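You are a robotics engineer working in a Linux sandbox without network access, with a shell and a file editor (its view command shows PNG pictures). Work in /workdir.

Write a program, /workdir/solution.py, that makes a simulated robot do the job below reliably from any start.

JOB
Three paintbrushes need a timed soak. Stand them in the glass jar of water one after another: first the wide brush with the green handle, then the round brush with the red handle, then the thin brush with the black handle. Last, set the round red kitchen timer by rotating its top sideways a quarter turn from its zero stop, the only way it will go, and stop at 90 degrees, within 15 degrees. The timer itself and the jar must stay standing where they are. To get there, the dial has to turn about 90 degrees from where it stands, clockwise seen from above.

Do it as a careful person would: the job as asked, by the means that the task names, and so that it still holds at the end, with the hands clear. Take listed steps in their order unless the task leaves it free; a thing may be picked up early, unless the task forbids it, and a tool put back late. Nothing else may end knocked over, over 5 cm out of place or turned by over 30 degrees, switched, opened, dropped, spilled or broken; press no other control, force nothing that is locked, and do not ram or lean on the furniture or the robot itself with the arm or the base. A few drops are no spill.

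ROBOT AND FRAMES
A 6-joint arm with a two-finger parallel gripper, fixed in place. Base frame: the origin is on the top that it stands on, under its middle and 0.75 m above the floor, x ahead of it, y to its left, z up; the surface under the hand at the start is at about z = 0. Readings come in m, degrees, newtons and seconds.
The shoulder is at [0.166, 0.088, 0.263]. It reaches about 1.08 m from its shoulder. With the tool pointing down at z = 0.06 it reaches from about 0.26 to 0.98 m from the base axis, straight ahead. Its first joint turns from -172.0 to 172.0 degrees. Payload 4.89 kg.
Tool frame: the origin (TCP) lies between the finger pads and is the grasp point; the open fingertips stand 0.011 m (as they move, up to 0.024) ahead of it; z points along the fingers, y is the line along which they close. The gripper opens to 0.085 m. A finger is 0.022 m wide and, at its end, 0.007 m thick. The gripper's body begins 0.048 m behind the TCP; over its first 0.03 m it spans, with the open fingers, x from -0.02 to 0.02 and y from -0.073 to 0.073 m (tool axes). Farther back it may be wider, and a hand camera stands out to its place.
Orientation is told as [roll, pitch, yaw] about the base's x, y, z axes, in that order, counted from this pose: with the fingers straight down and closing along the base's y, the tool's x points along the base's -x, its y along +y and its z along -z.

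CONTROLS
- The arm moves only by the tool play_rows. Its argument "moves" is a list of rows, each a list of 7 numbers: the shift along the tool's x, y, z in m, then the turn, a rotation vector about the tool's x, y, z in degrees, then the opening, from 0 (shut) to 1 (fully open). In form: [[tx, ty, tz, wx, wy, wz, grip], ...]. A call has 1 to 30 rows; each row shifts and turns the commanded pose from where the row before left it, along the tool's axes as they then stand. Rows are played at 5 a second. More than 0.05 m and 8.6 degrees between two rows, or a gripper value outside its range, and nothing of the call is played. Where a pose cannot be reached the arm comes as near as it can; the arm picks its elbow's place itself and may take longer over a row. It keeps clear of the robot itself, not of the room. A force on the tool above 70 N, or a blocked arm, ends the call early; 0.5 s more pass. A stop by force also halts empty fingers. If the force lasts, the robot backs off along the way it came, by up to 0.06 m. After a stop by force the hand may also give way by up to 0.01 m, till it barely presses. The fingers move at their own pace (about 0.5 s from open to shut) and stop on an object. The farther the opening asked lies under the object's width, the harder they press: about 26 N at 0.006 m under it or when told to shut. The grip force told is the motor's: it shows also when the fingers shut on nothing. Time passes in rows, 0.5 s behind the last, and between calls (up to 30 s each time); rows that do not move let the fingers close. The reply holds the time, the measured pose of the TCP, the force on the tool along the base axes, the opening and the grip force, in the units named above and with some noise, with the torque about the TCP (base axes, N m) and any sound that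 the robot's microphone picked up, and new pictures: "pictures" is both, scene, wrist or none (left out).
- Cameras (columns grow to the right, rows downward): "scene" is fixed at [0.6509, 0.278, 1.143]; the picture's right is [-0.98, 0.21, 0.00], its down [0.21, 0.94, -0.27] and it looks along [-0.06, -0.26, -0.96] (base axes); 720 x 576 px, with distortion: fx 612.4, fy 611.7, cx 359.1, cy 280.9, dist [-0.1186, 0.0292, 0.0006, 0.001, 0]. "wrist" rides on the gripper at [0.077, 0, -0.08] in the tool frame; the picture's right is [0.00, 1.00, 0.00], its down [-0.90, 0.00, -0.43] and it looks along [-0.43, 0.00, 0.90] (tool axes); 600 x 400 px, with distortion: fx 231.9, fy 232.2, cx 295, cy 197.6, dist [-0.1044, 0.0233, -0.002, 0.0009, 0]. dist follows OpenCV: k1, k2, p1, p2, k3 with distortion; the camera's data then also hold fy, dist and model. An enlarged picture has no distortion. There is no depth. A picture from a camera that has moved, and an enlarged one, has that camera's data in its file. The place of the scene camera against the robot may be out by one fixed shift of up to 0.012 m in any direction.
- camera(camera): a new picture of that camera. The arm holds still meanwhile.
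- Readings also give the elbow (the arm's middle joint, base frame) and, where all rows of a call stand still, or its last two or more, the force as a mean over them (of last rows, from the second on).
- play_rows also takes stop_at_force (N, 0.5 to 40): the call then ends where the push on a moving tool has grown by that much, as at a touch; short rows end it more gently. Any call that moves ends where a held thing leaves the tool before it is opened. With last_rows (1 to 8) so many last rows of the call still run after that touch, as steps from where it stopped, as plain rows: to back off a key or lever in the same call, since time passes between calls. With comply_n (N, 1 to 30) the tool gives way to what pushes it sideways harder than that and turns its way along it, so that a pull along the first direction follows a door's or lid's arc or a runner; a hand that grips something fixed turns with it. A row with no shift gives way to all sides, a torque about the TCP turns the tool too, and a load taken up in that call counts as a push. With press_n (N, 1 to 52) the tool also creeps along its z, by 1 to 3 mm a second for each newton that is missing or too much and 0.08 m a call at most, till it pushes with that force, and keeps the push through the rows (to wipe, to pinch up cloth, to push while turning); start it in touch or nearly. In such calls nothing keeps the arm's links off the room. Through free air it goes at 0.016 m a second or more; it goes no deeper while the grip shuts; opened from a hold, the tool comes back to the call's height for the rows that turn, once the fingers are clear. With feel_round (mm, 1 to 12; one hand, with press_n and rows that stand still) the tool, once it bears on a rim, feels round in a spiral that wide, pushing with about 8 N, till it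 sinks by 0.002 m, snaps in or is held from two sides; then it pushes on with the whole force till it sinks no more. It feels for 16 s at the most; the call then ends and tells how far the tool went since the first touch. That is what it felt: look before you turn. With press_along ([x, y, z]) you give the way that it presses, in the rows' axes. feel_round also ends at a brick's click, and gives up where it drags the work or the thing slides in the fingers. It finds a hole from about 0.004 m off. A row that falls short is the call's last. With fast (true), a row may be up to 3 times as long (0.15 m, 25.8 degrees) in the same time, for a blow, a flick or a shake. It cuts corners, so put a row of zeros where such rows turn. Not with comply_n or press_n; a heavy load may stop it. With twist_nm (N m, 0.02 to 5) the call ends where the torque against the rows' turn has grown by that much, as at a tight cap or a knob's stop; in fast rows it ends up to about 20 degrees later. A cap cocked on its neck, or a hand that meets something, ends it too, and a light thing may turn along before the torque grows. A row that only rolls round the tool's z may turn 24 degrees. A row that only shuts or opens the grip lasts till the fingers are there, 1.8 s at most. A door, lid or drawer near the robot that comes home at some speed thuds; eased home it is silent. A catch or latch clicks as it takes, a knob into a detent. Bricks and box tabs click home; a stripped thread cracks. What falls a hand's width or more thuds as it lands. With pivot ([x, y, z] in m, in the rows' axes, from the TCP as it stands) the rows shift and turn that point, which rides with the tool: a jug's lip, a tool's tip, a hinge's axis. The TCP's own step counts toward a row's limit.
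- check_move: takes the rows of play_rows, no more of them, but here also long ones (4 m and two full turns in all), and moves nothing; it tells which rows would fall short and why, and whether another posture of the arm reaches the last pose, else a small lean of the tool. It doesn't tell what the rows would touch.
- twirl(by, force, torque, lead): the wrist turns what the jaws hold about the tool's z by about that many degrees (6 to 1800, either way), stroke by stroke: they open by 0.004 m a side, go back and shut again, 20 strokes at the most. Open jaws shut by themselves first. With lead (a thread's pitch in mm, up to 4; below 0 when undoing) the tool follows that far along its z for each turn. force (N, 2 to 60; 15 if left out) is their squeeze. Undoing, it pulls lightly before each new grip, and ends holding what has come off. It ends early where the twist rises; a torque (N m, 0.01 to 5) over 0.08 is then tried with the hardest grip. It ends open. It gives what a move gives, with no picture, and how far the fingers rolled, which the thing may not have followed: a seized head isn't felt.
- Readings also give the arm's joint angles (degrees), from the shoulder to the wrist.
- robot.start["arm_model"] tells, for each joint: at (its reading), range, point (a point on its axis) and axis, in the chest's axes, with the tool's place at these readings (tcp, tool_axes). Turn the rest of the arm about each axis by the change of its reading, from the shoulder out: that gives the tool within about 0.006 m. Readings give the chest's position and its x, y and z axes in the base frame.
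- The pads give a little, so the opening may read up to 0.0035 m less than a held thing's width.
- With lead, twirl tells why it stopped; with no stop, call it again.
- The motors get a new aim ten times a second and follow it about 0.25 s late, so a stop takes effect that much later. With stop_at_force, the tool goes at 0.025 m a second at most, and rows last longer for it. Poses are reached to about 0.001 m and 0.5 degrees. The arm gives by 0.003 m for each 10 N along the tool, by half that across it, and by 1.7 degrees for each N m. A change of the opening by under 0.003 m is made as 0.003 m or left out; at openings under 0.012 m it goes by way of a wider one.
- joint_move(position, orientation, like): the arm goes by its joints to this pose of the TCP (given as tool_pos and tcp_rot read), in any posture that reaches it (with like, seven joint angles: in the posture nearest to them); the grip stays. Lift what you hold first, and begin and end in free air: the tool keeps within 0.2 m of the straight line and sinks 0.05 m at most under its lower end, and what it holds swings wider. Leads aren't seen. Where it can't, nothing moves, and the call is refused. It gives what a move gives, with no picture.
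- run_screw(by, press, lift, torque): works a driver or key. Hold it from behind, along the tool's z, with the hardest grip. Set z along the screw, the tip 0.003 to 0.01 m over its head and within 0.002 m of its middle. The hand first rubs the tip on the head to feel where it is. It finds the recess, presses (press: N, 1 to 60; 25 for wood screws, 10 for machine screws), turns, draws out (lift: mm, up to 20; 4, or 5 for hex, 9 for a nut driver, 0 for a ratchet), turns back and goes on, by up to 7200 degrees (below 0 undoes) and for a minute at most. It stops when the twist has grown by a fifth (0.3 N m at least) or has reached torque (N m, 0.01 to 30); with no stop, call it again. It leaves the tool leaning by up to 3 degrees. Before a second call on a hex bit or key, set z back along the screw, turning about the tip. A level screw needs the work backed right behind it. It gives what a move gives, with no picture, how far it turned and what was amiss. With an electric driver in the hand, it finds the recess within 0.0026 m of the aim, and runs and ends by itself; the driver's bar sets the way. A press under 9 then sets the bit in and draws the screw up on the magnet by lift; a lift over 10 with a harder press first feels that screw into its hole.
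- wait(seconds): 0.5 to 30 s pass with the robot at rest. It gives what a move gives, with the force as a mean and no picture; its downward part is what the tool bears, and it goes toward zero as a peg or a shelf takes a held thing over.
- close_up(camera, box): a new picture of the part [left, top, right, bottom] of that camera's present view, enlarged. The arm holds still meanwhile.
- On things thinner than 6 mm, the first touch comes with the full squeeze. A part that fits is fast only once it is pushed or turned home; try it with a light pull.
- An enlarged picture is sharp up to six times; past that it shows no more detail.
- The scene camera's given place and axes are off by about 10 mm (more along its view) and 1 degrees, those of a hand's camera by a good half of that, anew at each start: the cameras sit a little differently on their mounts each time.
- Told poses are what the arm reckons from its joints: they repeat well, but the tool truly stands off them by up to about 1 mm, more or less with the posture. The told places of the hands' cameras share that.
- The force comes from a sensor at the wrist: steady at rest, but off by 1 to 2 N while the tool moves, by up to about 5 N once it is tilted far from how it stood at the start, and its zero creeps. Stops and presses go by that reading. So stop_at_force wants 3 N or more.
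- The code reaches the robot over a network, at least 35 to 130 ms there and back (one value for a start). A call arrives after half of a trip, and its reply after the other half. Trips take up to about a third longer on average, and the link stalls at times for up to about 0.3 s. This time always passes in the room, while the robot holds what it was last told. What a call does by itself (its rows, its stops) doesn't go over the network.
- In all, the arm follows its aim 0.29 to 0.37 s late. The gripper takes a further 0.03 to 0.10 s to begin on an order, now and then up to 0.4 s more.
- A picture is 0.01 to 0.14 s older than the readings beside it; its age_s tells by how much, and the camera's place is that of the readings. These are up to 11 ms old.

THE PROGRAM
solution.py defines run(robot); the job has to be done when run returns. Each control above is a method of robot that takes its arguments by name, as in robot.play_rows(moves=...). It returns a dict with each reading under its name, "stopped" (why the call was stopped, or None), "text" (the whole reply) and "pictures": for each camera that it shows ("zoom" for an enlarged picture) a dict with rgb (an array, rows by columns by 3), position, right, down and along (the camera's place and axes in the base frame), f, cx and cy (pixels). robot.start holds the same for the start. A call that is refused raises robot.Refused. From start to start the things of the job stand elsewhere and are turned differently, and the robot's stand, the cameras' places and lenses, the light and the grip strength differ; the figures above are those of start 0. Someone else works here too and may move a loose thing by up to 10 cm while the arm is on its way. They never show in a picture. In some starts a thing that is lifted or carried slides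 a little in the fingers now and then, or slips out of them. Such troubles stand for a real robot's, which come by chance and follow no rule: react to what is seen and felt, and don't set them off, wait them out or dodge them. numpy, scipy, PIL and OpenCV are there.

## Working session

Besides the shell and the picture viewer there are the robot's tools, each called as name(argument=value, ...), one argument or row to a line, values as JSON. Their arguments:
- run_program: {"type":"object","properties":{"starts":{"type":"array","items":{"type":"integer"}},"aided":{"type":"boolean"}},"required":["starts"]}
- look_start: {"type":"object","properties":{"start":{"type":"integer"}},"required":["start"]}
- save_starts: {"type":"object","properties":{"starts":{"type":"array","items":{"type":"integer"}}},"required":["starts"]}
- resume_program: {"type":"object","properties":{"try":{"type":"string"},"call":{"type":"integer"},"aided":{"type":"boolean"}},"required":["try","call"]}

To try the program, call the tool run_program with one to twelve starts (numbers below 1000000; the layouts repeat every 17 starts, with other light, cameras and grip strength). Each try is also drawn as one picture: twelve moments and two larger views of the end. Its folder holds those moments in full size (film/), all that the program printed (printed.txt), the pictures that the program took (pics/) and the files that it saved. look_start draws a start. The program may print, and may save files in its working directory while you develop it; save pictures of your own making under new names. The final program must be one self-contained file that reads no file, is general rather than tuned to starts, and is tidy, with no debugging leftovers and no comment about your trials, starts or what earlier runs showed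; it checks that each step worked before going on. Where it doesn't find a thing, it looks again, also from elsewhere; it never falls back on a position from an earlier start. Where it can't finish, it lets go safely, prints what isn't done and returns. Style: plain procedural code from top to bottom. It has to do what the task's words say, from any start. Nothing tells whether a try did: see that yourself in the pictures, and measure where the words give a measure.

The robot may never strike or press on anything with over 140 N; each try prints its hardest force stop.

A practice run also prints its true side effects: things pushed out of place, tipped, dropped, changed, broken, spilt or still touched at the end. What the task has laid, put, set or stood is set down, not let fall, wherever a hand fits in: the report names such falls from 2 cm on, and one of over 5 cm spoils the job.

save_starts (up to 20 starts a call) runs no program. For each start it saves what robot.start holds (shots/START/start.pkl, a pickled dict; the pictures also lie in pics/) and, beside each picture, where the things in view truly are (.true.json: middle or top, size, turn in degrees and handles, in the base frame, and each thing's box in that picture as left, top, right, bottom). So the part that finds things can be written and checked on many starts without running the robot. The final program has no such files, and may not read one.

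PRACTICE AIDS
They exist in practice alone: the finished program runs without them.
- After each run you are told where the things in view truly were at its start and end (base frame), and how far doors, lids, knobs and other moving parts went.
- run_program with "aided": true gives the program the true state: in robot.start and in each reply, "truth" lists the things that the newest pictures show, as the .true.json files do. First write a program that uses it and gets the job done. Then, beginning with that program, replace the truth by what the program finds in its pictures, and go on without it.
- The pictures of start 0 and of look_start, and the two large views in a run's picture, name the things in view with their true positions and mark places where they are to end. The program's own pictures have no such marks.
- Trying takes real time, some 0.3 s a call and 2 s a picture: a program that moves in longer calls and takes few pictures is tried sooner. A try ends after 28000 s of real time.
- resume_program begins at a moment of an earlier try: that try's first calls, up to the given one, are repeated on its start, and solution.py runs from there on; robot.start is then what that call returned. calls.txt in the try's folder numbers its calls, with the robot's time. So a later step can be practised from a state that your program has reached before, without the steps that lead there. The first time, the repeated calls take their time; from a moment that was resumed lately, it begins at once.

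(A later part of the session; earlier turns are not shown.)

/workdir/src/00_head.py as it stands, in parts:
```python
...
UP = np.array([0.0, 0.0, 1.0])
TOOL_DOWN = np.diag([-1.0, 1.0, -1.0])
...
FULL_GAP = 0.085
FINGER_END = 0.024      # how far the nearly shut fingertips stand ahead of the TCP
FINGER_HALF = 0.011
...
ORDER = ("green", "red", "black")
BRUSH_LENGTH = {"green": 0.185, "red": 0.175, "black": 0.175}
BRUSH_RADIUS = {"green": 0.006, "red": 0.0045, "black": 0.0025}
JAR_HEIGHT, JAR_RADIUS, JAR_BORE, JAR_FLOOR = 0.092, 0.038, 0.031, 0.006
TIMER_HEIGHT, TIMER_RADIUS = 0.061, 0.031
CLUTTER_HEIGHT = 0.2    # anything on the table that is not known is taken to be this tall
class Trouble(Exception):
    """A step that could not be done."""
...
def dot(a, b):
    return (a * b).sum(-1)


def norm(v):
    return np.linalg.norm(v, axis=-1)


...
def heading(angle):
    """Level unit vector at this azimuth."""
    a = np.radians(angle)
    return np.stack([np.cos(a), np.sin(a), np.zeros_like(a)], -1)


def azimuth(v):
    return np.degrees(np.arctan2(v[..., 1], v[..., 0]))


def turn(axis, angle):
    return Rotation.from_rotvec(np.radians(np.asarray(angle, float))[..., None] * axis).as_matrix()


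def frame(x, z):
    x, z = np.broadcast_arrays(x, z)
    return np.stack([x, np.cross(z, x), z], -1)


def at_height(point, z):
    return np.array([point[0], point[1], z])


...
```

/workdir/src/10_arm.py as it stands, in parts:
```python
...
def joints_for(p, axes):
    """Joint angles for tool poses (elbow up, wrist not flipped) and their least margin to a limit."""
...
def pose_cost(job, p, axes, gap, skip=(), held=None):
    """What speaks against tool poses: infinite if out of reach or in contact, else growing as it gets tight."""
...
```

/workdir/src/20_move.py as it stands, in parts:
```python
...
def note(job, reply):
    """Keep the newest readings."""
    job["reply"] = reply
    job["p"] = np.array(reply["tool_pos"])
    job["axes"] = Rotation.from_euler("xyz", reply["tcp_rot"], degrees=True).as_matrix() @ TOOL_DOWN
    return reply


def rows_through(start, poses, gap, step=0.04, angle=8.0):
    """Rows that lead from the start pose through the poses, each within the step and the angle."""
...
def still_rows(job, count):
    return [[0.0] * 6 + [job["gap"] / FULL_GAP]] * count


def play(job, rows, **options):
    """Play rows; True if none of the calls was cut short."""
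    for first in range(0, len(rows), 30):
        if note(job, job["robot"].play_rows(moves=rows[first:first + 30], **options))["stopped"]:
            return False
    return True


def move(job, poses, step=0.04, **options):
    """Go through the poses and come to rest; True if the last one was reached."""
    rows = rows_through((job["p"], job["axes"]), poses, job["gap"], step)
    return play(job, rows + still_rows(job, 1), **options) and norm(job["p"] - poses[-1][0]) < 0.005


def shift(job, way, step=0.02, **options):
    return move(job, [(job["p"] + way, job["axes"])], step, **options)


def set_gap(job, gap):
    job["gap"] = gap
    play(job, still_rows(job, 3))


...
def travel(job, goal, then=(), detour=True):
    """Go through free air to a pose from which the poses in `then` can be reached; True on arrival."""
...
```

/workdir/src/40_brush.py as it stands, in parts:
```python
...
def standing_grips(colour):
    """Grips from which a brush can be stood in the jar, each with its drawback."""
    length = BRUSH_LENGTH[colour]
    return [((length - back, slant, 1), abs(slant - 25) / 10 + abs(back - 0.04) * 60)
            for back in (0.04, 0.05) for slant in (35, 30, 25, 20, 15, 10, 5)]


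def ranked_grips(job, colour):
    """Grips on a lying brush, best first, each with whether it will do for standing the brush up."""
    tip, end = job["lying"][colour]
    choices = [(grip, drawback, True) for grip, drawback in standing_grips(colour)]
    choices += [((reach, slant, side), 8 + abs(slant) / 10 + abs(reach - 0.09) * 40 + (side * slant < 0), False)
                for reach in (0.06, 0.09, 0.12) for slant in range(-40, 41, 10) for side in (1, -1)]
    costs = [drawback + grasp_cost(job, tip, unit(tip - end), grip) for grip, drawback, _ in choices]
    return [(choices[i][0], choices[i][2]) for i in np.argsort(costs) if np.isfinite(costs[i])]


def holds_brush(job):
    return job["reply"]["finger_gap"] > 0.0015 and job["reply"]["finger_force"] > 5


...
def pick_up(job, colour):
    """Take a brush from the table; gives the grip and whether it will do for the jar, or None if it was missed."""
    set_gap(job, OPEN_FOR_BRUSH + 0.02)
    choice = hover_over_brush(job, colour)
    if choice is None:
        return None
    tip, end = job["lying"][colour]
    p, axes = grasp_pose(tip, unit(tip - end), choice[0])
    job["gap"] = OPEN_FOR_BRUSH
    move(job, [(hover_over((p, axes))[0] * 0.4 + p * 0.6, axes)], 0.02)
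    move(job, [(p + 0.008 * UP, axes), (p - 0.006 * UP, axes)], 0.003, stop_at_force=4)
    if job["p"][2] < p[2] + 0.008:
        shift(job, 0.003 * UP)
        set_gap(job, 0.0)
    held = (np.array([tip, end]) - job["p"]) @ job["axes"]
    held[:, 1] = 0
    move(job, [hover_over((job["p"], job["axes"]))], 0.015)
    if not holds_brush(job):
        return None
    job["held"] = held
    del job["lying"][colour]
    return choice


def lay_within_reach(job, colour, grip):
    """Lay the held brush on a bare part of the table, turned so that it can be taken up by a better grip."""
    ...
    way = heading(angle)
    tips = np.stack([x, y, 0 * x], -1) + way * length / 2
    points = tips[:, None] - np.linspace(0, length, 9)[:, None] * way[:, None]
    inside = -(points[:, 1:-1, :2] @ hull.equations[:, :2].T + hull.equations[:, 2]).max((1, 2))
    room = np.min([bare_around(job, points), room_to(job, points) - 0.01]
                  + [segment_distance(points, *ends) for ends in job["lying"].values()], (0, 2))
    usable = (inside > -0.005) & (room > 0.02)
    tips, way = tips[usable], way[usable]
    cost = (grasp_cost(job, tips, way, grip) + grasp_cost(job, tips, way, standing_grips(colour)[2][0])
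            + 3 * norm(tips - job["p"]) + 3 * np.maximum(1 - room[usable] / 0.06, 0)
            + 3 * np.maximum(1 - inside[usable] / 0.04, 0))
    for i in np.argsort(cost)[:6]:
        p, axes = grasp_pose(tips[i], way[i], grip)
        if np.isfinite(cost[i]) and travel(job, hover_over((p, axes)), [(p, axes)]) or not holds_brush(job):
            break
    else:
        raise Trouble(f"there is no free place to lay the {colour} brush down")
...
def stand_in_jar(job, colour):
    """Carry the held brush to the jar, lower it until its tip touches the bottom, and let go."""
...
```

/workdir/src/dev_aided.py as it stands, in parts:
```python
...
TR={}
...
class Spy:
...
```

View /workdir/tmp/a.png

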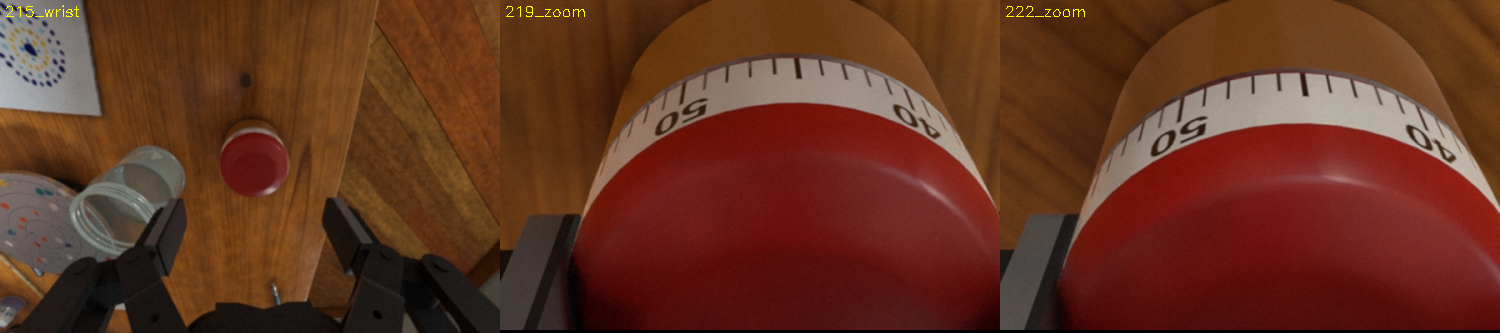

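```bash
cd /workdir; cat > tmp/exp.py <<'EOF'

def run(robot):
    robot=Spy(robot)
    job=dict(robot=robot,gap=FULL_GAP,held=None,standing={},lying={},places={'jar':at_height(TR['rinse jar']['centre'],0),'timer':at_height(TR['dial']['centre'],0)})
    note(job,robot.start)
    R=open('res.txt','w')
    def st(tag): print(' ',tag,job['p'][2],job['reply']['contact_force'],job['reply']['finger_gap'],job['reply']['finger_force'],TR['dial']['now'],TR['kitchen timer']['centre'],TR['kitchen timer']['yaw'],(job['reply']['stopped'] or '')[:50],file=R,flush=True)
    ax=turn(UP,45.)@TOOL_DOWN
    for gap,h,m in [(.060,.058,'p'),(.058,.058,'p'),(.060,.062,'p'),(.056,.058,'p'),(.060,.058,'s'),(.05,.058,'s'),(.05,.063,'p'),(.05,.058,'p'),(.02,.078,'t')]:
        c=at_height(TR['dial']['centre'],0);job['gap']=FULL_GAP if m!='t' else gap
        travel(job,(c+[0,0,.11],ax));robot.camera(camera='wrist')
        print(gap,h,m,file=R)
        if m=='t':
            move(job,[(c+[0,0,h],ax)],.003,stop_at_force=4)
        else:
            move(job,[(c+[0,0,h],ax)],.01)
            set_gap(job,.068)
            set_gap(job,gap)
        st('shut')
        k={} if m=='s' else dict(press_n=12)
        if m=='s': play(job,[[0,0,.001,0,0,0,gap/.085]]*4+still_rows(job,2))
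        else: play(job,still_rows(job,5),**k)
        st('press')
        play(job,[[0,0,0,0,0,5.,gap/.085]]*6+still_rows(job,2),**k);st('turn')
        if m!='t': set_gap(job,FULL_GAP)
        shift(job,.05*UP);st('up')
EOF
cat src/00_head.py src/10_arm.py src/20_move.py src/40_brush.py src/dev_aided.py tmp/exp.py > solution.py
```

```text
(no output)
```

run_program(
  starts=[2],
  aided=true,
)

```text
start 2: the program ran to its end; ended at 132 s after 88 calls; force stops 2, the hardest at 70 N; side effects: none; picture: runs/009_start2/film.png
truly, at the start (base frame, m): wide brush middle [0.396, 0.514, 0.006], turned -123.0 degrees; rinse jar middle [0.313, 0.186, 0.046], turned 90.0 degrees; round brush middle [0.759, 0.672, 0.004], turned 87.0 degrees; liner brush middle [0.642, 0.446, 0.002], turned 62.0 degrees; dial middle [0.206, 0.244, 0.048], turned to 0.0 degrees (shut 0.0, open 355.0); kitchen timer middle [0.206, 0.244, 0.017], turned 43.0 degrees
truly, at the end (base frame, m): wide brush middle [0.396, 0.514, 0.006], turned -123.0 degrees; rinse jar middle [0.313, 0.186, 0.046], turned 90.0 degrees; round brush middle [0.759, 0.672, 0.004], turned 87.0 degrees; liner brush middle [0.642, 0.446, 0.002], turned 62.0 degrees; dial middle [0.196, 0.255, 0.048], turned to 115.4 degrees (shut 0.0, open 355.0); kitchen timer middle [0.196, 0.255, 0.017], turned -100.0 degrees; half-done ring painting middle [0.286, 0.018, 0.002], turned -141.0 degrees; wheel head middle [0.463, 0.131, 0.039], turned to -0.0 degrees (shut 0.0, open 360.0); banding wheel middle [0.463, 0.131, 0.015], turned -135.0 degrees; spoilt index card middle [0.245, -0.109, 0.001], its own corners [[0.174, -0.088, 0.0], [0.26, -0.181, 0.0], [0.316, -0.129, 0.0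], [0.229, -0.037, 0.001]], 100% lying open; practice canvas board middle [0.594, 0.262, 0.002], turned -131.0 degrees; black-tipped pen cap middle [0.568, 0.065, 0.005], turned 39.0 degrees
truly, parts that move: dial turns from 0 (shut) to 355 (open) degrees: 0 at the start, 0 to 115.6 on the way, 115.4 at the end; tool drawer slides from 0 (shut) to 300 (open) mm: 0 at the start, 0 to 0 on the way, 0 at the end; wheel head turns from 0 (shut) to 360 (open) degrees: -0 at the start, -0 to -0 on the way, -0 at the end
```

```bash
cd /workdir; d=$(ls -d runs/*_start2 | tail -1); cat $d/res.txt | sed 's/, /,/g'
```

```text
0.06 0.058 p
  shut 0.058 [-1.4,-0.4,4.8] 0.0619 18.0 0.1 [0.206,0.244,0.017] 43.0 
  press 0.0537 [-2.2,-0.4,11.2] 0.0619 19.5 1.7 [0.206,0.244,0.017] 44.0 
  turn 0.0473 [0.1,1.1,11.1] 0.0616 19.6 15.4 [0.204,0.244,0.017] 27.0 
  up 0.0972 [-0.6,-0.3,-0.8] 0.0851 0.0 15.0 [0.204,0.244,0.017] 27.0 
0.058 0.058 p
  shut 0.0586 [0.4,0.1,-0.4] 0.0619 19.1 14.3 [0.204,0.244,0.017] 27.0 
  press 0.0538 [2.9,3.4,4.6] 0.0616 20.7 13.5 [0.204,0.244,0.017] 28.0 
  turn 0.0505 [4.9,5.6,6.3] 0.0616 20.1 21.3 [0.202,0.244,0.017] 9.0 
  up 0.0987 [-0.1,-0.1,-0.6] 0.0847 0.0 21.1 [0.202,0.244,0.017] 9.0 
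0.06 0.062 p
  shut 0.0625 [1.0,0.6,-0.3] 0.0619 18.0 20.5 [0.202,0.244,0.017] 9.0 
  press 0.0588 [-0.6,-0.9,-0.2] 0.0619 19.9 21.2 [0.201,0.244,0.017] 10.0 
  turn 0.0522 [2.9,3.7,6.3] 0.0619 19.9 36.2 [0.2,0.244,0.017] -5.0 
  up 0.1022 [-0.3,0.1,-0.5] 0.0851 0.0 35.9 [0.201,0.242,0.017] -5.0 
0.056 0.058 p
  shut 0.0587 [0.0,0.2,-0.5] 0.0616 23.9 35.0 [0.201,0.243,0.018] -6.0 
  press 0.054 [-1.5,0.4,15.6] 0.0616 24.4 34.4 [0.201,0.243,0.017] -4.0 
  turn 0.0518 [1.4,1.9,0.1] 0.0612 21.7 42.1 [0.201,0.243,0.018] -25.0 stopped in row 8: the force on the tool passed its
  up 0.1014 [-0.5,0.2,-0.5] 0.0851 0.0 41.8 [0.203,0.242,0.017] -25.0 
0.06 0.058 s
  shut 0.0579 [-0.2,0.2,-0.1] 0.0619 18.1 41.1 [0.203,0.242,0.017] -25.0 
  press 0.055 [0.1,0.2,-0.1] 0.0619 18.0 42.1 [0.202,0.242,0.018] -24.0 
  turn 0.0538 [-0.3,-0.4,-0.5] 0.0619 17.9 50.3 [0.202,0.242,0.017] -46.0 
  up 0.1038 [-0.2,0.0,-0.8] 0.0851 0.0 50.0 [0.202,0.242,0.017] -46.0 
0.05 0.058 s
  shut 0.058 [0.0,1.1,9.4] 0.0619 41.1 49.2 [0.202,0.242,0.017] -46.0 
  press 0.0546 [-2.8,0.7,27.6] 0.0616 41.3 51.6 [0.203,0.242,0.017] -43.0 
  turn 0.054 [-1.3,-0.5,1.7] 0.0616 40.7 60.5 [0.202,0.242,0.017] -64.0 
  up 0.104 [0.0,-0.3,-0.3] 0.0851 0.0 60.3 [0.202,0.242,0.017] -64.0 
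0.05 0.063 p
  shut 0.0632 [1.6,1.4,-0.1] 0.0616 40.4 59.7 [0.202,0.242,0.017] -64.0 
  press 0.0616 [-1.7,-1.1,0.2] 0.0616 40.6 62.0 [0.201,0.242,0.018] -62.0 
  turn 0.0567 [-0.9,0.1,0.8] 0.0612 40.0 74.2 [0.201,0.242,0.018] -81.0 
  up 0.1062 [-0.2,-0.2,-0.6] 0.0851 0.0 74.2 [0.201,0.244,0.017] -81.0 
0.05 0.058 p
  shut 0.0589 [0.3,0.4,0.0] 0.0619 41.1 73.4 [0.201,0.244,0.018] -81.0 
  press 0.0548 [4.4,2.4,-0.3] 0.0619 40.6 75.8 [0.2,0.243,0.017] -79.0 
  turn 0.0511 [0.8,0.0,-0.5] 0.0619 41.0 87.3 [0.198,0.244,0.018] -98.0 stopped in row 8: the force on the tool passed its
  up 0.1018 [0.0,0.1,-0.6] 0.0851 0.0 87.0 [0.196,0.255,0.017] -100.0 
0.02 0.078 t
  shut 0.0861 [0.1,-0.3,0.5] 0.0203 0.1 86.0 [0.196,0.255,0.017] -100.0 stopped in row 10: the force on the tool changed b
  press 0.0859 [-2.3,-1.5,10.9] 0.0203 0.7 85.9 [0.196,0.255,0.017] -100.0 
  turn 0.0858 [-2.6,-2.0,13.6] 0.0203 0.8 115.6 [0.196,0.255,0.017] -100.0 
  up 0.1321 [-0.5,0.1,-0.5] 0.0203 0.0 115.4 [0.196,0.255,0.017] -100.0 
```

```bash
cd /workdir
python3 - <<'EOF'
s=open('src/00_head.py').read()
s=s.replace("TIMER_HEIGHT, TIMER_RADIUS = 0.061","TIMER_HEIGHT, TIMER_RADIUS = 0.062")
open('src/00_head.py','w').write(s)
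s=open('src/40_brush.py').read()
s=s.replace("""    return [((length - back, slant, 1), abs(slant - 25) / 10 + abs(back - 0.04) * 60)
            for back in (0.04, 0.05) for slant in (35, 30, 25, 20, 15, 10, 5)]""","""    return [((length - 0.047, slant, 1), abs(slant - 30) / 10) for slant in (30, 35, 25, 20)]""")
s=s.replace("standing_grips(colour)[2][0]","standing_grips(colour)[0][0]")
s=s.replace("for reach in (0.06, 0.09, 0.12)","for reach in (0.06, 0.08, 0.1)").replace("abs(reach - 0.09) * 40","abs(reach - 0.08) * 40")
s=s.replace("        shift(job, 0.003 * UP)\n        set_gap(job, 0.0)","        set_gap(job, 0.0)")
s=s.replace("0.003, stop_at_force=4)\n    if job","0.003, stop_at_force=3)\n    if job")
s=s.replace("""job["reply"]["finger_gap"] > 0.0015 and job["reply"]["finger_force"] > 5""","""job["reply"]["finger_gap"] > 0.0015""")
open('src/40_brush.py','w').write(s)
EOF
cat > src/50_timer.py <<'EOF'


# ---------------------------------------------------------------- timer

OPEN_FOR_TIMER = 0.02
TIMER_PRESS = 13.0      # newtons; the push keeps the timer's loose base from turning with its top


def dial_pose(job, facing, slant):
    """Tool pose with both fingertips on the middle of the timer's top."""
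    cos, sin = np.cos(np.radians(slant)), np.sin(np.radians(slant))
    axes = frame(cos * heading(facing) + sin * UP, sin * heading(facing) - cos * UP)
    touch = np.array([-np.sign(slant) * FINGER_HALF, 0, FINGER_END])
    return job["places"]["timer"] + TIMER_HEIGHT * UP - axes @ touch, axes


def ranked_strokes(job, angle):
    """Strokes that turn the dial clockwise by the angle or an even part of it, best first: (facings, slant)."""
    now = joints_for(job["p"], job["axes"])[0]
    found = []
    for parts, slant, first in itertools.product((1, 2, 3), (0, 15, 25, 35, 45), np.arange(0, 360, 10.0)):
        facings = first - np.linspace(0, angle / parts, int(abs(angle) / parts / 5) + 2)
        p, axes = dial_pose(job, facings, slant)
        q = joints_for(p, axes)[0]
        cost = pose_cost(job, p, axes, OPEN_FOR_TIMER, ("timer",)) + pose_cost(job, p + 0.04 * UP, axes, OPEN_FOR_TIMER)
        if np.isfinite(cost).all() and np.abs(np.diff(q, axis=0)).max() < 25:
            found.append((cost.max() + slant / 8 + 2 * parts + np.abs(q[0] - now).max() / 150, facings, slant))
    return [stroke[1:] for stroke in sorted(found, key=lambda f: f[0])]


def twist_dial(job, angle):
    """Press the fingertips on the timer's top and twist it clockwise; gives the angle that the hand went through."""
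    job["gap"] = OPEN_FOR_TIMER
    for facings, slant in ranked_strokes(job, angle)[:25]:
        stroke = list(zip(*dial_pose(job, facings, slant)))
        p, axes = stroke[0]
        if travel(job, (p + 0.04 * UP, axes), stroke[:1] + stroke[1::3] + stroke[-1:]):
            break
    else:
        raise Trouble("the timer is out of reach")
    look_at_timer(job)
    p, axes = dial_pose(job, facings[0], slant)
    move(job, [(p + 0.012 * UP, axes)], 0.015)
    move(job, [(p - 0.006 * UP, axes)], 0.003, stop_at_force=3)
    press = dict(press_n=TIMER_PRESS, press_along=[float(v) for v in axes.T @ -UP])
    play(job, still_rows(job, 6), **press)
    look_at_band(job)
    before = azimuth(job["axes"][:, 1])
    stroke = list(zip(*dial_pose(job, facings, slant)))
    play(job, rows_through(stroke[0], stroke[1:], job["gap"]) + still_rows(job, 2), **press)
    turned = (before - azimuth(job["axes"][:, 1]) + 180) % 360 - 180
    look_at_band(job)
    shift(job, 0.04 * UP, 0.01)
    return turned
EOF
cat > src/dev_spy.py <<'EOF'


# ================= dev logger
import json,sys
NAME={'green':'wide brush','red':'round brush','black':'liner brush'}
KEEP=set(NAME.values())|{'rinse jar','dial','kitchen timer'}
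TR={}
LOG=open('log.jsonl','w')
def log(*a): print(json.dumps({'msg':' '.join(str(x) for x in a)}),file=LOG,flush=True)
class Spy:
    def __init__(s,r): s.r=r;s.start=r.start;s.Refused=r.Refused;s.n=0;s.rec('start',{},r.start)
    def rec(s,name,k,rep):
        tr={t['name']:t for t in rep.get('truth',[]) if t['name'] in KEEP};TR.update(tr)
        f=sys._getframe(2);stack=[]
        while f and f.f_code.co_name!='<module>':
            stack.append(f.f_code.co_name);f=f.f_back
        e={'n':s.n,'call':name,'stack':stack,'rows':len(k.get('moves',[])),'args':{a:b for a,b in k.items() if a!='moves'},'truth':tr,'pics':list(rep.get('pictures',{}))}
        e.update({a:b for a,b in rep.items() if a in('clock','tool_pos','tcp_rot','contact_force','moment','finger_gap','finger_force','stopped','joint angles')})
        known=('clock','tool_pos','tcp_rot','contact_force','moment','finger_','joint','elbow','chest','mean force','every row')
        e['text']=' | '.join(l for l in rep.get('text','').split('\n') if not l.startswith(known))
        print(json.dumps(e,default=lambda o:o.tolist()),file=LOG,flush=True)
    def __getattr__(s,name):
        def f(**k):
            rep=getattr(s.r,name)(**k);s.n+=1;s.rec(name,k,rep);return rep
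        return f
EOF
cat > src/dev_aided.py <<'EOF'
def bare_around(job,points): return np.full(points.shape[:-1],0.2)
def true_ends(colour):
    t=TR[NAME[colour]];L=BRUSH_LENGTH[colour];c=np.array(t['centre'])
    s=np.clip((t['foot_top_z'][1]-t['foot_top_z'][0]-2*BRUSH_RADIUS[colour]*.9)/L,0,1)
    if s<.1:s=0
    u=heading(t['yaw'])*np.sqrt(1-s*s)-UP*s
    return c+u*L/2,c-u*L/2
def project(c,P):
    q=(P-c['position'])@np.array([c['right'],c['down'],c['along']]).T
    x,y=q[...,0]/q[...,2],q[...,1]/q[...,2]
    k1,k2,p1,p2,k3=c.get('dist',np.zeros(5));r=x*x+y*y;s=1+k1*r+k2*r*r+k3*r**3
    return np.stack([c['f']*(x*s+2*p1*x*y+p2*(r+2*x*x))+c['cx'],c.get('fy',c['f'])*(y*s+p1*(r+2*y*y)+2*p2*x*y)+c['cy']],-1)
def zoom(job,cam,name,P,size):
    u=project(cam,P);h=size*cam['f']/norm(P-cam['position']);H,W=cam['rgb'].shape[:2];w=h*W/H
    h=min(h,H/2);w=min(w,W/2);u=np.clip(u,[w,h],[W-w,H-h])
    return job['robot'].close_up(camera=name,box=[int(u[0]-w),int(u[1]-h),int(u[0]+w),int(u[1]+h)])
def wrist(job): return job['robot'].camera(camera='wrist')['pictures']['wrist']
def look_at_brush(job,colour):
    wrist(job); job['lying'][colour]=true_ends(colour);return True
def view(job,c,h,away=None,off=.03):
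    f=np.arange(0,360,15.);ax=frame(heading(f),-UP);p=c+h*UP-off*heading(f)
    q=joints_for(p,ax)[0]
    cost=pose_cost(job,p,ax,job['gap'],held=job['held'])+(np.abs(q-joints_for(job['p'],job['axes'])[0]).max(-1)/100 if away is None else 2*dot(heading(f),away))
    for i in np.argsort(cost)[:5]:
        if np.isfinite(cost[i]) and travel(job,(p[i],ax[i])): return True
def look_at_jar(job,away=None):
    if view(job,job['places']['jar'],.29 if job['held'] is not None else .25 if job['standing'] else .2,away):
        w=wrist(job);job['places']['jar']=at_height(TR['rinse jar']['centre'],0);zoom(job,w,'wrist',job['places']['jar']+.09*UP,.1)
def look_at_held(job,colour):
    job['robot'].close_up(camera='wrist',box=[100,0,490,260])
def look_at_timer(job):
    wrist(job);job['places']['timer']=at_height(TR['dial']['centre'],0)
def look_at_band(job):
    job['robot'].close_up(camera='wrist',box=[225,150,365,244])
def run(robot):
    robot=Spy(robot)
    job=dict(robot=robot,gap=FULL_GAP,held=None,standing={},lying={c:true_ends(c) for c in ORDER},places={'jar':at_height(TR['rinse jar']['centre'],0),'timer':at_height(TR['dial']['centre'],0)})
    job['table']=[e for v in job['lying'].values() for e in v]+list(job['places'].values())
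    note(job,robot.start)
    sc=robot.start['pictures']['scene']
    for P in [np.mean(v,0) for v in job['lying'].values()]+[v+.05*UP for v in job['places'].values()]: zoom(job,sc,'scene',P,.125)
    look_at_jar(job);look_at_jar(job,job['axes'][:,0])
    try:
      for colour in ORDER:
        for attempt in range(5):
            ch=pick_up(job,colour);log('picked',colour,ch)
            if ch and not ch[1]:
                lay_within_reach(job,colour,ch[0])
            elif ch:
                look_at_held(job,colour)
                stand_in_jar(job,colour);log('depth',job.get('depth'))
                job['standing'][colour]=(job['places']['jar'],job['places']['jar']+.15*UP)
                look_at_jar(job);del job['standing'][colour]
            robot.camera(camera='scene')
            t=TR[NAME[colour]]
            if t['centre'][2]>.05:
                job['standing'][colour]=true_ends(colour)
                for c in job['standing']: job['standing'][c]=true_ends(c)
                break
            if t['centre'][2]<-.1: break
            job['lying'][colour]=true_ends(colour)
      left=92
      while left>5:
        left-=twist_dial(job,left);log('left',left)
      for k in range(2):
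        if view(job,job['places']['timer'],.1,job['axes'][:,0] if k else None,-.02):
            w=wrist(job);zoom(job,w,'wrist',job['places']['timer']+.035*UP,.04)
    except Trouble as e: print(e)
EOF
cat src/00_head.py src/10_arm.py src/20_move.py src/40_brush.py src/50_timer.py src/dev_spy.py src/dev_aided.py > solution.py
cat > ana.py <<'EOF'
import json,sys,glob,numpy as np
from scipy.spatial.transform import Rotation
def entries(d): return [json.loads(l) for l in open(d+'/log.jsonl')]
def axes(e): return Rotation.from_euler('xyz',e['tcp_rot'],degrees=True).as_matrix()@np.diag([-1.,1,-1])
def summary(d):
    E=entries(d);last={};out=[];held=None;nchk=0
    for e in E:
        if 'msg' in e:
            m=e['msg'].replace('np.float64','')
            out.append(m[:60] if not m.startswith('depth') else 'd%.1f'%(1000*float(m.split()[1])) if 'None' not in m else '');continue
        if e['call']=='check_move':
            nchk+=bool(e['text']);continue
        if e['text'] and 'changed by as much' not in e['text'] and e['call']=='play_rows': out.append(f"[{e['n']} {e['stack'][2:4]} {e['text'][:90]}]")
        if 'tool_pos' not in e: continue
        for n,t in e['truth'].items():
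            c=np.array(t['centre']);ih=(c-e['tool_pos'])@axes(e)
            if n in last:
                c0,ih0,g0=last[n]
                closed=g0<.015 and e['finger_gap']<.015 and np.linalg.norm(ih0)<.1 and 'brush' in n
                if closed and np.linalg.norm(ih-ih0)>.004: out.append(f"<{e['n']} {e['stack'][2]} SLIP {n[:5]} {np.round(ih0*1000).astype(int).tolist()}>{np.round(ih*1000).astype(int).tolist()} z{c[2]} g{e['finger_gap']} f{e['finger_force']}>")
                elif not closed and g0>=.015 and np.linalg.norm(c-c0)>.008 and n!='dial': out.append(f"<{e['n']} {e['stack'][2:4]} MOVED {n[:5]} {np.round((c-c0)*1000).astype(int).tolist()} dist {np.linalg.norm(ih):.2f}>")
            last[n]=(c,ih,e['finger_gap'])
    print(d[5:],'rej',nchk,';'.join(out).replace(', ',',').replace('picked ','').replace("'",''))
if __name__=='__main__':
    for d in sys.argv[1:]: summary(d.rstrip('/'))
EOF
```

```text
(no output)
```

run_program(
  starts=[5,15,4,7,10,3],
  aided=true,
)

```text
start 5: the program ran to its end; ended at 223 s after 138 calls; force stops 0; side effects: none; picture: runs/010_start5/film.png
truly, at the start (base frame, m): wide brush middle [0.607, 0.095, 0.006], turned 10.0 degrees; rinse jar middle [0.506, -0.055, 0.046], turned 139.0 degrees; round brush middle [1.033, 0.026, 0.004], turned -168.0 degrees; liner brush middle [0.611, -0.03, 0.002], turned -95.0 degrees; dial middle [0.182, -0.06, 0.048], turned to 0.0 degrees (shut 0.0, open 355.0); gesso pump middle [0.735, -0.359, 0.173], slid to -0.0 (shut 0.0, open 0.013); wheel head middle [0.42, -0.235, 0.039], turned to -0.0 degrees (shut 0.0, open 360.0); black-tipped pen middle [0.503, -0.359, 0.005], turned -5.0 degrees; practice canvas board middle [0.605, -0.235, 0.002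], turned -176.0 degrees; black-tipped pen cap middle [0.448, -0.356, 0.005], turned -6.0 degrees; gesso bottle middle [0.735, -0.37, 0.07], turned -180.0 degrees; stirring stick middle [0.58, -0.408, 0.003], turned 3.0 degrees; white paint pot lid middle [0.52, -0.475, 0.029], turned -180.0 degrees; sponge middle [0.37, -0.41, 0.016]; white paint pot middle [0.52, -0.475, 0.016], turned -180.0 degrees; orange paint pot lid middle [0.595, -0.495, 0.029], turned -180.0 degrees
truly, at the end (base frame, m): wide brush middle [0.505, -0.074, 0.082], turned 83.0 degrees; rinse jar middle [0.506, -0.055, 0.046], turned 139.0 degrees; round brush middle [0.494, -0.07, 0.078], turned 90.0 degrees; liner brush middle [0.515, -0.074, 0.078], turned 77.0 degrees; dial middle [0.182, -0.06, 0.048], turned to 90.1 degrees (shut 0.0, open 355.0); kitchen timer middle [0.182, -0.06, 0.017], turned -26.0 degrees; half-done ring painting middle [0.215, -0.19, 0.002], turned 174.0 degrees; spoilt index card middle [0.096, -0.25, 0.001], its own corners [[0.06, -0.185, 0.0], [0.056, -0.312, 0.0], [0.132, -0.315, 0.0], [0.136, -0.188, 0.001]], 100% lying open; wheel head middle [0.42, -0.235, 0.039], turned to -0.0 degrees (shut 0.0, open 360.0); long dotting tool middle [-0.011, -0.339, 0.014], turned -173.0 degrees; black-tipped pen cap middle [0.448, -0.356, 0.005], turned -6.0 degrees; sponge middle [0.37, -0.41, 0.016]; butterfly painting middle [-0.153, -0.287, 0.008], turned -180.0 degrees; flower palette middle [0.007, -0.456, 0.006], turned -169.0 degrees
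truly, parts that move: dial turns from 0 (shut) to 355 (open) degrees: 0 at the start, 0 to 90.3 on the way, 90.1 at the end; gesso pump slides from 0 (shut) to 13 (open) mm: -0 at the start, -0 to -0 on the way, -0 at the end; wheel head turns from 0 (shut) to 360 (open) degrees: -0 at the start, -0 to -0 on the way, -0 at the end; dryer drawer slides from 0 (shut) to 205 (open) mm: -0 at the start, -0 to -0 on the way, -0 at the end

start 15: the program ran to its end; ended at 194 s after 134 calls; force stops 1, the hardest at 70 N; side effects: none; picture: runs/010_start15/film.png
truly, at the start (base frame, m): wide brush middle [0.304, -0.296, 0.006], turned 42.0 degrees; rinse jar middle [0.343, -0.445, 0.046], turned 158.0 degrees; round brush middle [0.139, -0.303, 0.004], turned 76.0 degrees; liner brush middle [0.223, -0.128, 0.002], turned -68.0 degrees; dial middle [0.556, -0.732, 0.048], turned to 0.0 degrees (shut 0.0, open 355.0); gesso pump middle [0.441, -0.004, 0.173], slid to -0.0 (shut 0.0, open 0.013); gesso bottle middle [0.449, 0.004, 0.07], turned -45.0 degrees; blue paint pot lid middle [0.573, 0.036, 0.029], turned -45.0 degrees; orange paint pot lid middle [0.636, -0.007, 0.029], turned -45.0 degrees; green paint flip lid middle [0.707, 0.075, 0.099], turned to -0.0 degrees (shut 0.0, open 150.0); orange paint flip lid middle [0.673, 0.113, 0.099], turned to -0.0 degrees (shut 0.0, open 150.0); stirring stick middle [0.586, -0.079, 0.003], turned 138.0 degrees; white paint pot lid middle [0.675, -0.074, 0.029], turned -45.0 degrees; purple paint flip lid middle [0.737, 0.049, 0.099], turned to -0.0 degrees (shut 0.0, open 150.0); green paint bottle cap middle [0.707, 0.075, 0.087], turned -70.0 degrees; blue paint flip lid middle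 [0.635, 0.147, 0.099], turned to -0.0 degrees (shut 0.0, open 150.0)
truly, at the end (base frame, m): wide brush middle [0.326, -0.453, 0.082], turned 44.0 degrees; rinse jar middle [0.343, -0.445, 0.046], turned 158.0 degrees; round brush middle [0.335, -0.46, 0.077], turned 37.0 degrees; liner brush middle [0.338, -0.466, 0.079], turned 31.0 degrees; dial middle [0.556, -0.733, 0.048], turned to 90.0 degrees (shut 0.0, open 355.0); kitchen timer middle [0.556, -0.733, 0.017], turned -131.0 degrees; half-done ring painting middle [0.69, -0.491, 0.002], turned -51.0 degrees; spoilt index card middle [0.816, -0.533, 0.001], its own corners [[0.796, -0.604, 0.0], [0.889, -0.517, 0.0], [0.837, -0.462, 0.0], [0.744, -0.548, 0.001]], 100% lying open; wheel head middle [0.576, -0.314, 0.039], turned to -0.0 degrees (shut 0.0, open 360.0)
truly, parts that move: dial turns from 0 (shut) to 355 (open) degrees: 0 at the start, 0 to 91.4 on the way, 90 at the end; gesso pump slides from 0 (shut) to 13 (open) mm: -0 at the start, -0 to -0 on the way, -0 at the end; green paint flip lid turns from 0 (shut) to 150 (open) degrees: -0 at the start, -0 to -0 on the way, -0 at the end; orange paint flip lid turns from 0 (shut) to 150 (open) degrees: -0 at the start, -0 to -0 on the way, -0 at the end; purple paint flip lid turns from 0 (shut) to 150 (open) degrees: -0 at the start, -0 to -0 on the way, -0 at the end; blue paint flip lid turns from 0 (shut) to 150 (open) degrees: -0 at the start, -0 to -0 on the way, -0 at the end; wheel head turns from 0 (shut) to 360 (open) degrees: -0 at the start, -0 to -0 on the way, -0 at the end; dryer drawer slides from 0 (shut) to 205 (open) mm: -0 at the start, -0 to -0 on the way, -0 at the end

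start 4: the program ran to its end; ended at 260 s after 155 calls; force stops 0; side effects: none; picture: runs/010_start4/film.png
truly, at the start (base frame, m): wide brush middle [0.324, -0.277, 0.006], turned -65.0 degrees; rinse jar middle [0.276, -0.389, 0.046], turned 65.0 degrees; round brush middle [0.109, -0.298, 0.004], turned -15.0 degrees; liner brush middle [0.519, -0.45, 0.002], turned 149.0 degrees; dial middle [0.644, -0.598, 0.048], turned to 0.0 degrees (shut 0.0, open 355.0)
truly, at the end (base frame, m): wide brush middle [0.266, -0.404, 0.082], turned 63.0 degrees; rinse jar middle [0.276, -0.389, 0.046], turned 65.0 degrees; round brush middle [0.277, -0.409, 0.079], turned 55.0 degrees; liner brush middle [0.259, -0.399, 0.077], turned 65.0 degrees; dial middle [0.645, -0.598, 0.048], turned to 90.0 degrees (shut 0.0, open 355.0); kitchen timer middle [0.645, -0.598, 0.017], turned -160.0 degrees; half-done ring painting middle [0.689, -0.491, 0.002], turned -51.0 degrees; spoilt index card middle [0.816, -0.533, 0.001], its own corners [[0.795, -0.604, 0.0], [0.888, -0.518, 0.0], [0.837, -0.462, 0.0], [0.744, -0.549, 0.001]], 100% lying open; wheel head middle [0.576, -0.315, 0.039], turned to -0.0 degrees (shut 0.0, open 360.0); banding wheel middle [0.576, -0.315, 0.015], turned -45.0 degrees; long dotting tool middle [0.954, -0.546, 0.014], turned -38.0 degrees; sponge middle [0.735, -0.226, 0.016]; black-tipped pen cap middle [0.642, -0.21, 0.005], turned 129.0 degrees; butterfly painting middle [1.018, -0.683, 0.008], turned -45.0 degrees; flower palette middle [1.025, -0.45, 0.006], turned -34.0 degrees; blue-tipped pen middle [1.061, -0.556, 0.005], turned 150.0 degrees
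truly, parts that move: dial turns from 0 (shut) to 355 (open) degrees: 0 at the start, 0 to 91.5 on the way, 90 at the end; wheel head turns from 0 (shut) to 360 (open) degrees: -0 at the start, -0 to -0 on the way, -0 at the end; gesso pump slides from 0 (shut) to 13 (open) mm: -0 at the start, -0 to -0 on the way, -0 at the end

start 7: the program ran to its end; ended at 194 s after 133 calls; force stops 0; side effects: none; picture: runs/010_start7/film.png
truly, at the start (base frame, m): wide brush middle [0.908, 0.01, 0.006], turned 138.0 degrees; rinse jar middle [0.392, -0.069, 0.046], turned 150.0 degrees; round brush middle [0.717, -0.141, 0.004], turned -6.0 degrees; liner brush middle [0.669, -0.051, 0.002], turned -2.0 degrees; dial middle [0.501, 0.029, 0.048], turned to 0.0 degrees (shut 0.0, open 355.0); gesso pump middle [0.635, -0.359, 0.173], slid to -0.0 (shut 0.0, open 0.013); gesso bottle middle [0.635, -0.37, 0.07], turned -180.0 degrees; blue paint pot lid middle [0.57, -0.48, 0.029], turned -180.0 degrees; stirring stick middle [0.48, -0.408, 0.003], turned 3.0 degrees; orange paint pot lid middle [0.495, -0.495, 0.029], turned -180.0 degrees; practice canvas board middle [0.505, -0.235, 0.002], turned -176.0 degrees; blue paint pot middle [0.57, -0.48, 0.016], turned -180.0 degrees; mixer cup middle [0.72, -0.52, 0.082], slid to -0.0 (shut 0.0, open 0.004); orange paint flip lid middle [0.554, -0.606, 0.099], turned to -0.0 degrees (shut 0.0, open 150.0); green paint flip lid middle [0.503, -0.603, 0.099], turned to -0.0 degrees (shut 0.0, open 150.0); black-tipped pen middle [0.403, -0.359, 0.005], turned -5.0 degrees
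truly, at the end (base frame, m): wide brush middle [0.386, -0.086, 0.082], turned 72.0 degrees; rinse jar middle [0.392, -0.069, 0.046], turned 150.0 degrees; round brush middle [0.396, -0.088, 0.078], turned 66.0 degrees; liner brush middle [0.378, -0.083, 0.077], turned 76.0 degrees; dial middle [0.501, 0.029, 0.048], turned to 89.7 degrees (shut 0.0, open 355.0); kitchen timer middle [0.501, 0.029, 0.017], turned 130.0 degrees; practice canvas board middle [0.505, -0.235, 0.002], turned -176.0 degrees; wheel head middle [0.32, -0.235, 0.039], turned to -0.0 degrees (shut 0.0, open 360.0); gesso cup middle [0.73, -0.22, 0.021], turned -180.0 degrees; black-tipped pen middle [0.403, -0.359, 0.005], turned -5.0 degrees; black-tipped pen cap middle [0.348, -0.356, 0.005], turned -6.0 degrees; gesso pump middle [0.635, -0.359, 0.173], slid to -0.0 (shut 0.0, open 0.013); gesso bottle middle [0.635, -0.37, 0.07], turned -180.0 degrees; mixing cup middle [0.735, -0.32, 0.021], turned -180.0 degrees; half-done ring painting middle [0.115, -0.19, 0.002], turned 174.0 degrees; stirring stick middle [0.48, -0.408, 0.003], turned 3.0 degrees
truly, parts that move: dial turns from 0 (shut) to 355 (open) degrees: 0 at the start, 0 to 91.1 on the way, 89.7 at the end; gesso pump slides from 0 (shut) to 13 (open) mm: -0 at the start, -0 to -0 on the way, -0 at the end; mixer cup slides from 0 (shut) to 4 (open) mm: -0 at the start, -0 to -0 on the way, -0 at the end; orange paint flip lid turns from 0 (shut) to 150 (open) degrees: -0 at the start, -0 to -0 on the way, -0 at the end; green paint flip lid turns from 0 (shut) to 150 (open) degrees: -0 at the start, -0 to -0 on the way, -0 at the end; wheel head turns from 0 (shut) to 360 (open) degrees: -0 at the start, -0 to -0 on the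 way, -0 at the end; dryer drawer slides from 0 (shut) to 205 (open) mm: -0 at the start, -0 to -0 on the way, -0 at the end; mixer power button slides from 0 (shut) to 2 (open) mm: -0 at the start, -0 to -0 on the way, -0 at the end

start 10: the program ran to its end; ended at 226 s after 146 calls; force stops 0; side effects: none; picture: runs/010_start10/film.png
truly, at the start (base frame, m): wide brush middle [0.749, -0.603, 0.006], turned 163.0 degrees; rinse jar middle [0.366, -0.246, 0.046], turned 102.0 degrees; round brush middle [0.59, -0.445, 0.004], turned 46.0 degrees; liner brush middle [0.5, -0.346, 0.002], turned 165.0 degrees; dial middle [0.256, -0.311, 0.048], turned to 0.0 degrees (shut 0.0, open 355.0); gesso pump middle [0.266, -0.703, 0.173], slid to -0.0 (shut 0.0, open 0.013); practice canvas board middle [0.262, -0.523, 0.002], turned 139.0 degrees; gesso cup middle [0.431, -0.672, 0.021], turned 135.0 degrees; kitchen timer middle [0.256, -0.311, 0.017], turned 117.0 degrees; gesso bottle middle [0.258, -0.711, 0.07], turned 135.0 degrees; mixing cup middle [0.364, -0.746, 0.021], turned 135.0 degrees; wheel head middle [0.131, -0.392, 0.039], turned to -0.0 degrees (shut 0.0, open 360.0)
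truly, at the end (base frame, m): wide brush middle [0.35, -0.254, 0.082], turned 21.0 degrees; rinse jar middle [0.366, -0.246, 0.046], turned 102.0 degrees; round brush middle [0.346, -0.242, 0.079], turned 31.0 degrees; liner brush middle [0.354, -0.263, 0.078], turned 15.0 degrees; dial middle [0.256, -0.312, 0.048], turned to 88.9 degrees (shut 0.0, open 355.0); kitchen timer middle [0.256, -0.312, 0.017], turned 117.0 degrees; wheel head middle [0.131, -0.392, 0.039], turned to -0.0 degrees (shut 0.0, open 360.0); banding wheel middle [0.131, -0.392, 0.015], turned 135.0 degrees; practice canvas board middle [0.262, -0.523, 0.002], turned 139.0 degrees; half-done ring painting middle [0.018, -0.216, 0.002], turned 129.0 degrees; black-tipped pen cap middle [0.065, -0.498, 0.005], turned -51.0 degrees; black-tipped pen middle [0.102, -0.539, 0.005], turned -50.0 degrees; sponge middle [-0.028, -0.481, 0.016]; stirring stick middle [0.121, -0.628, 0.003], turned -42.0 degrees; gesso pump middle [0.266, -0.703, 0.173], slid to -0.0 (shut 0.0, open 0.013); gesso cup middle [0.431, -0.672, 0.021], turned 135.0 degrees
truly, parts that move: dial turns from 0 (shut) to 355 (open) degrees: 0 at the start, 0 to 90.3 on the way, 88.9 at the end; gesso pump slides from 0 (shut) to 13 (open) mm: -0 at the start, -0 to -0 on the way, -0 at the end; wheel head turns from 0 (shut) to 360 (open) degrees: -0 at the start, -0 to -0 on the way, -0 at the end; dryer drawer slides from 0 (shut) to 205 (open) mm: -0 at the start, -0 to -0 on the way, -0 at the end

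start 3: the program ran to its end; ended at 255 s after 161 calls; force stops 1, the hardest at 70 N; side effects: none; picture: runs/010_start3/film.png
truly, at the start (base frame, m): wide brush middle [0.311, -0.219, 0.006], turned -46.0 degrees; rinse jar middle [0.222, -0.296, 0.046], turned 135.0 degrees; round brush middle [0.656, -0.736, 0.004], turned 136.0 degrees; liner brush middle [0.415, -0.4, 0.002], turned -139.0 degrees; dial middle [0.45, -0.255, 0.048], turned to 0.0 degrees (shut 0.0, open 355.0); wheel head middle [0.131, -0.392, 0.039], turned to -0.0 degrees (shut 0.0, open 360.0); gesso pump middle [0.266, -0.703, 0.173], slid to -0.0 (shut 0.0, open 0.013); black-tipped pen cap middle [0.065, -0.498, 0.005], turned -51.0 degrees; black-tipped pen middle [0.102, -0.539, 0.005], turned -50.0 degrees; sponge middle [-0.028, -0.481, 0.016]; white paint pot lid middle [0.032, -0.633, 0.029], turned 135.0 degrees; yellow paint pot lid middle [-0.035, -0.594, 0.029], turned 135.0 degrees; practice canvas board middle [0.262, -0.523, 0.002], turned 139.0 degrees; stirring stick middle [0.121, -0.628, 0.003], turned -42.0 degrees; white paint pot middle [0.032, -0.633, 0.016], turned 135.0 degrees; yellow paint pot middle [-0.035, -0.594, 0.016], turned 135.0 degrees
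truly, at the end (base frame, m): wide brush middle [0.206, -0.305, 0.082], turned 24.0 degrees; rinse jar middle [0.222, -0.296, 0.046], turned 135.0 degrees; round brush middle [0.202, -0.294, 0.078], turned 31.0 degrees; liner brush middle [0.211, -0.314, 0.078], turned 18.0 degrees; dial middle [0.45, -0.256, 0.048], turned to 90.1 degrees (shut 0.0, open 355.0); kitchen timer middle [0.45, -0.256, 0.017], turned 132.0 degrees; practice canvas board middle [0.262, -0.523, 0.002], turned 139.0 degrees; wheel head middle [0.131, -0.392, 0.039], turned to -0.0 degrees (shut 0.0, open 360.0); half-done ring painting middle [0.018, -0.216, 0.002], turned 129.0 degrees; gesso cup middle [0.431, -0.672, 0.021], turned 135.0 degrees; black-tipped pen middle [0.102, -0.539, 0.005], turned -50.0 degrees
truly, parts that move: dial turns from 0 (shut) to 355 (open) degrees: 0 at the start, 0 to 91.5 on the way, 90.1 at the end; wheel head turns from 0 (shut) to 360 (open) degrees: -0 at the start, -0 to -0 on the way, -0 at the end; gesso pump slides from 0 (shut) to 13 (open) mm: -0 at the start, -0 to -0 on the way, -0 at the end; dryer drawer slides from 0 (shut) to 205 (open) mm: -0 at the start, -0 to -0 on the way, -0 at the end; mixer power button slides from 0 (shut) to 2 (open) mm: -0 at the start, -0 to -0 on the way, -0 at the end
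```

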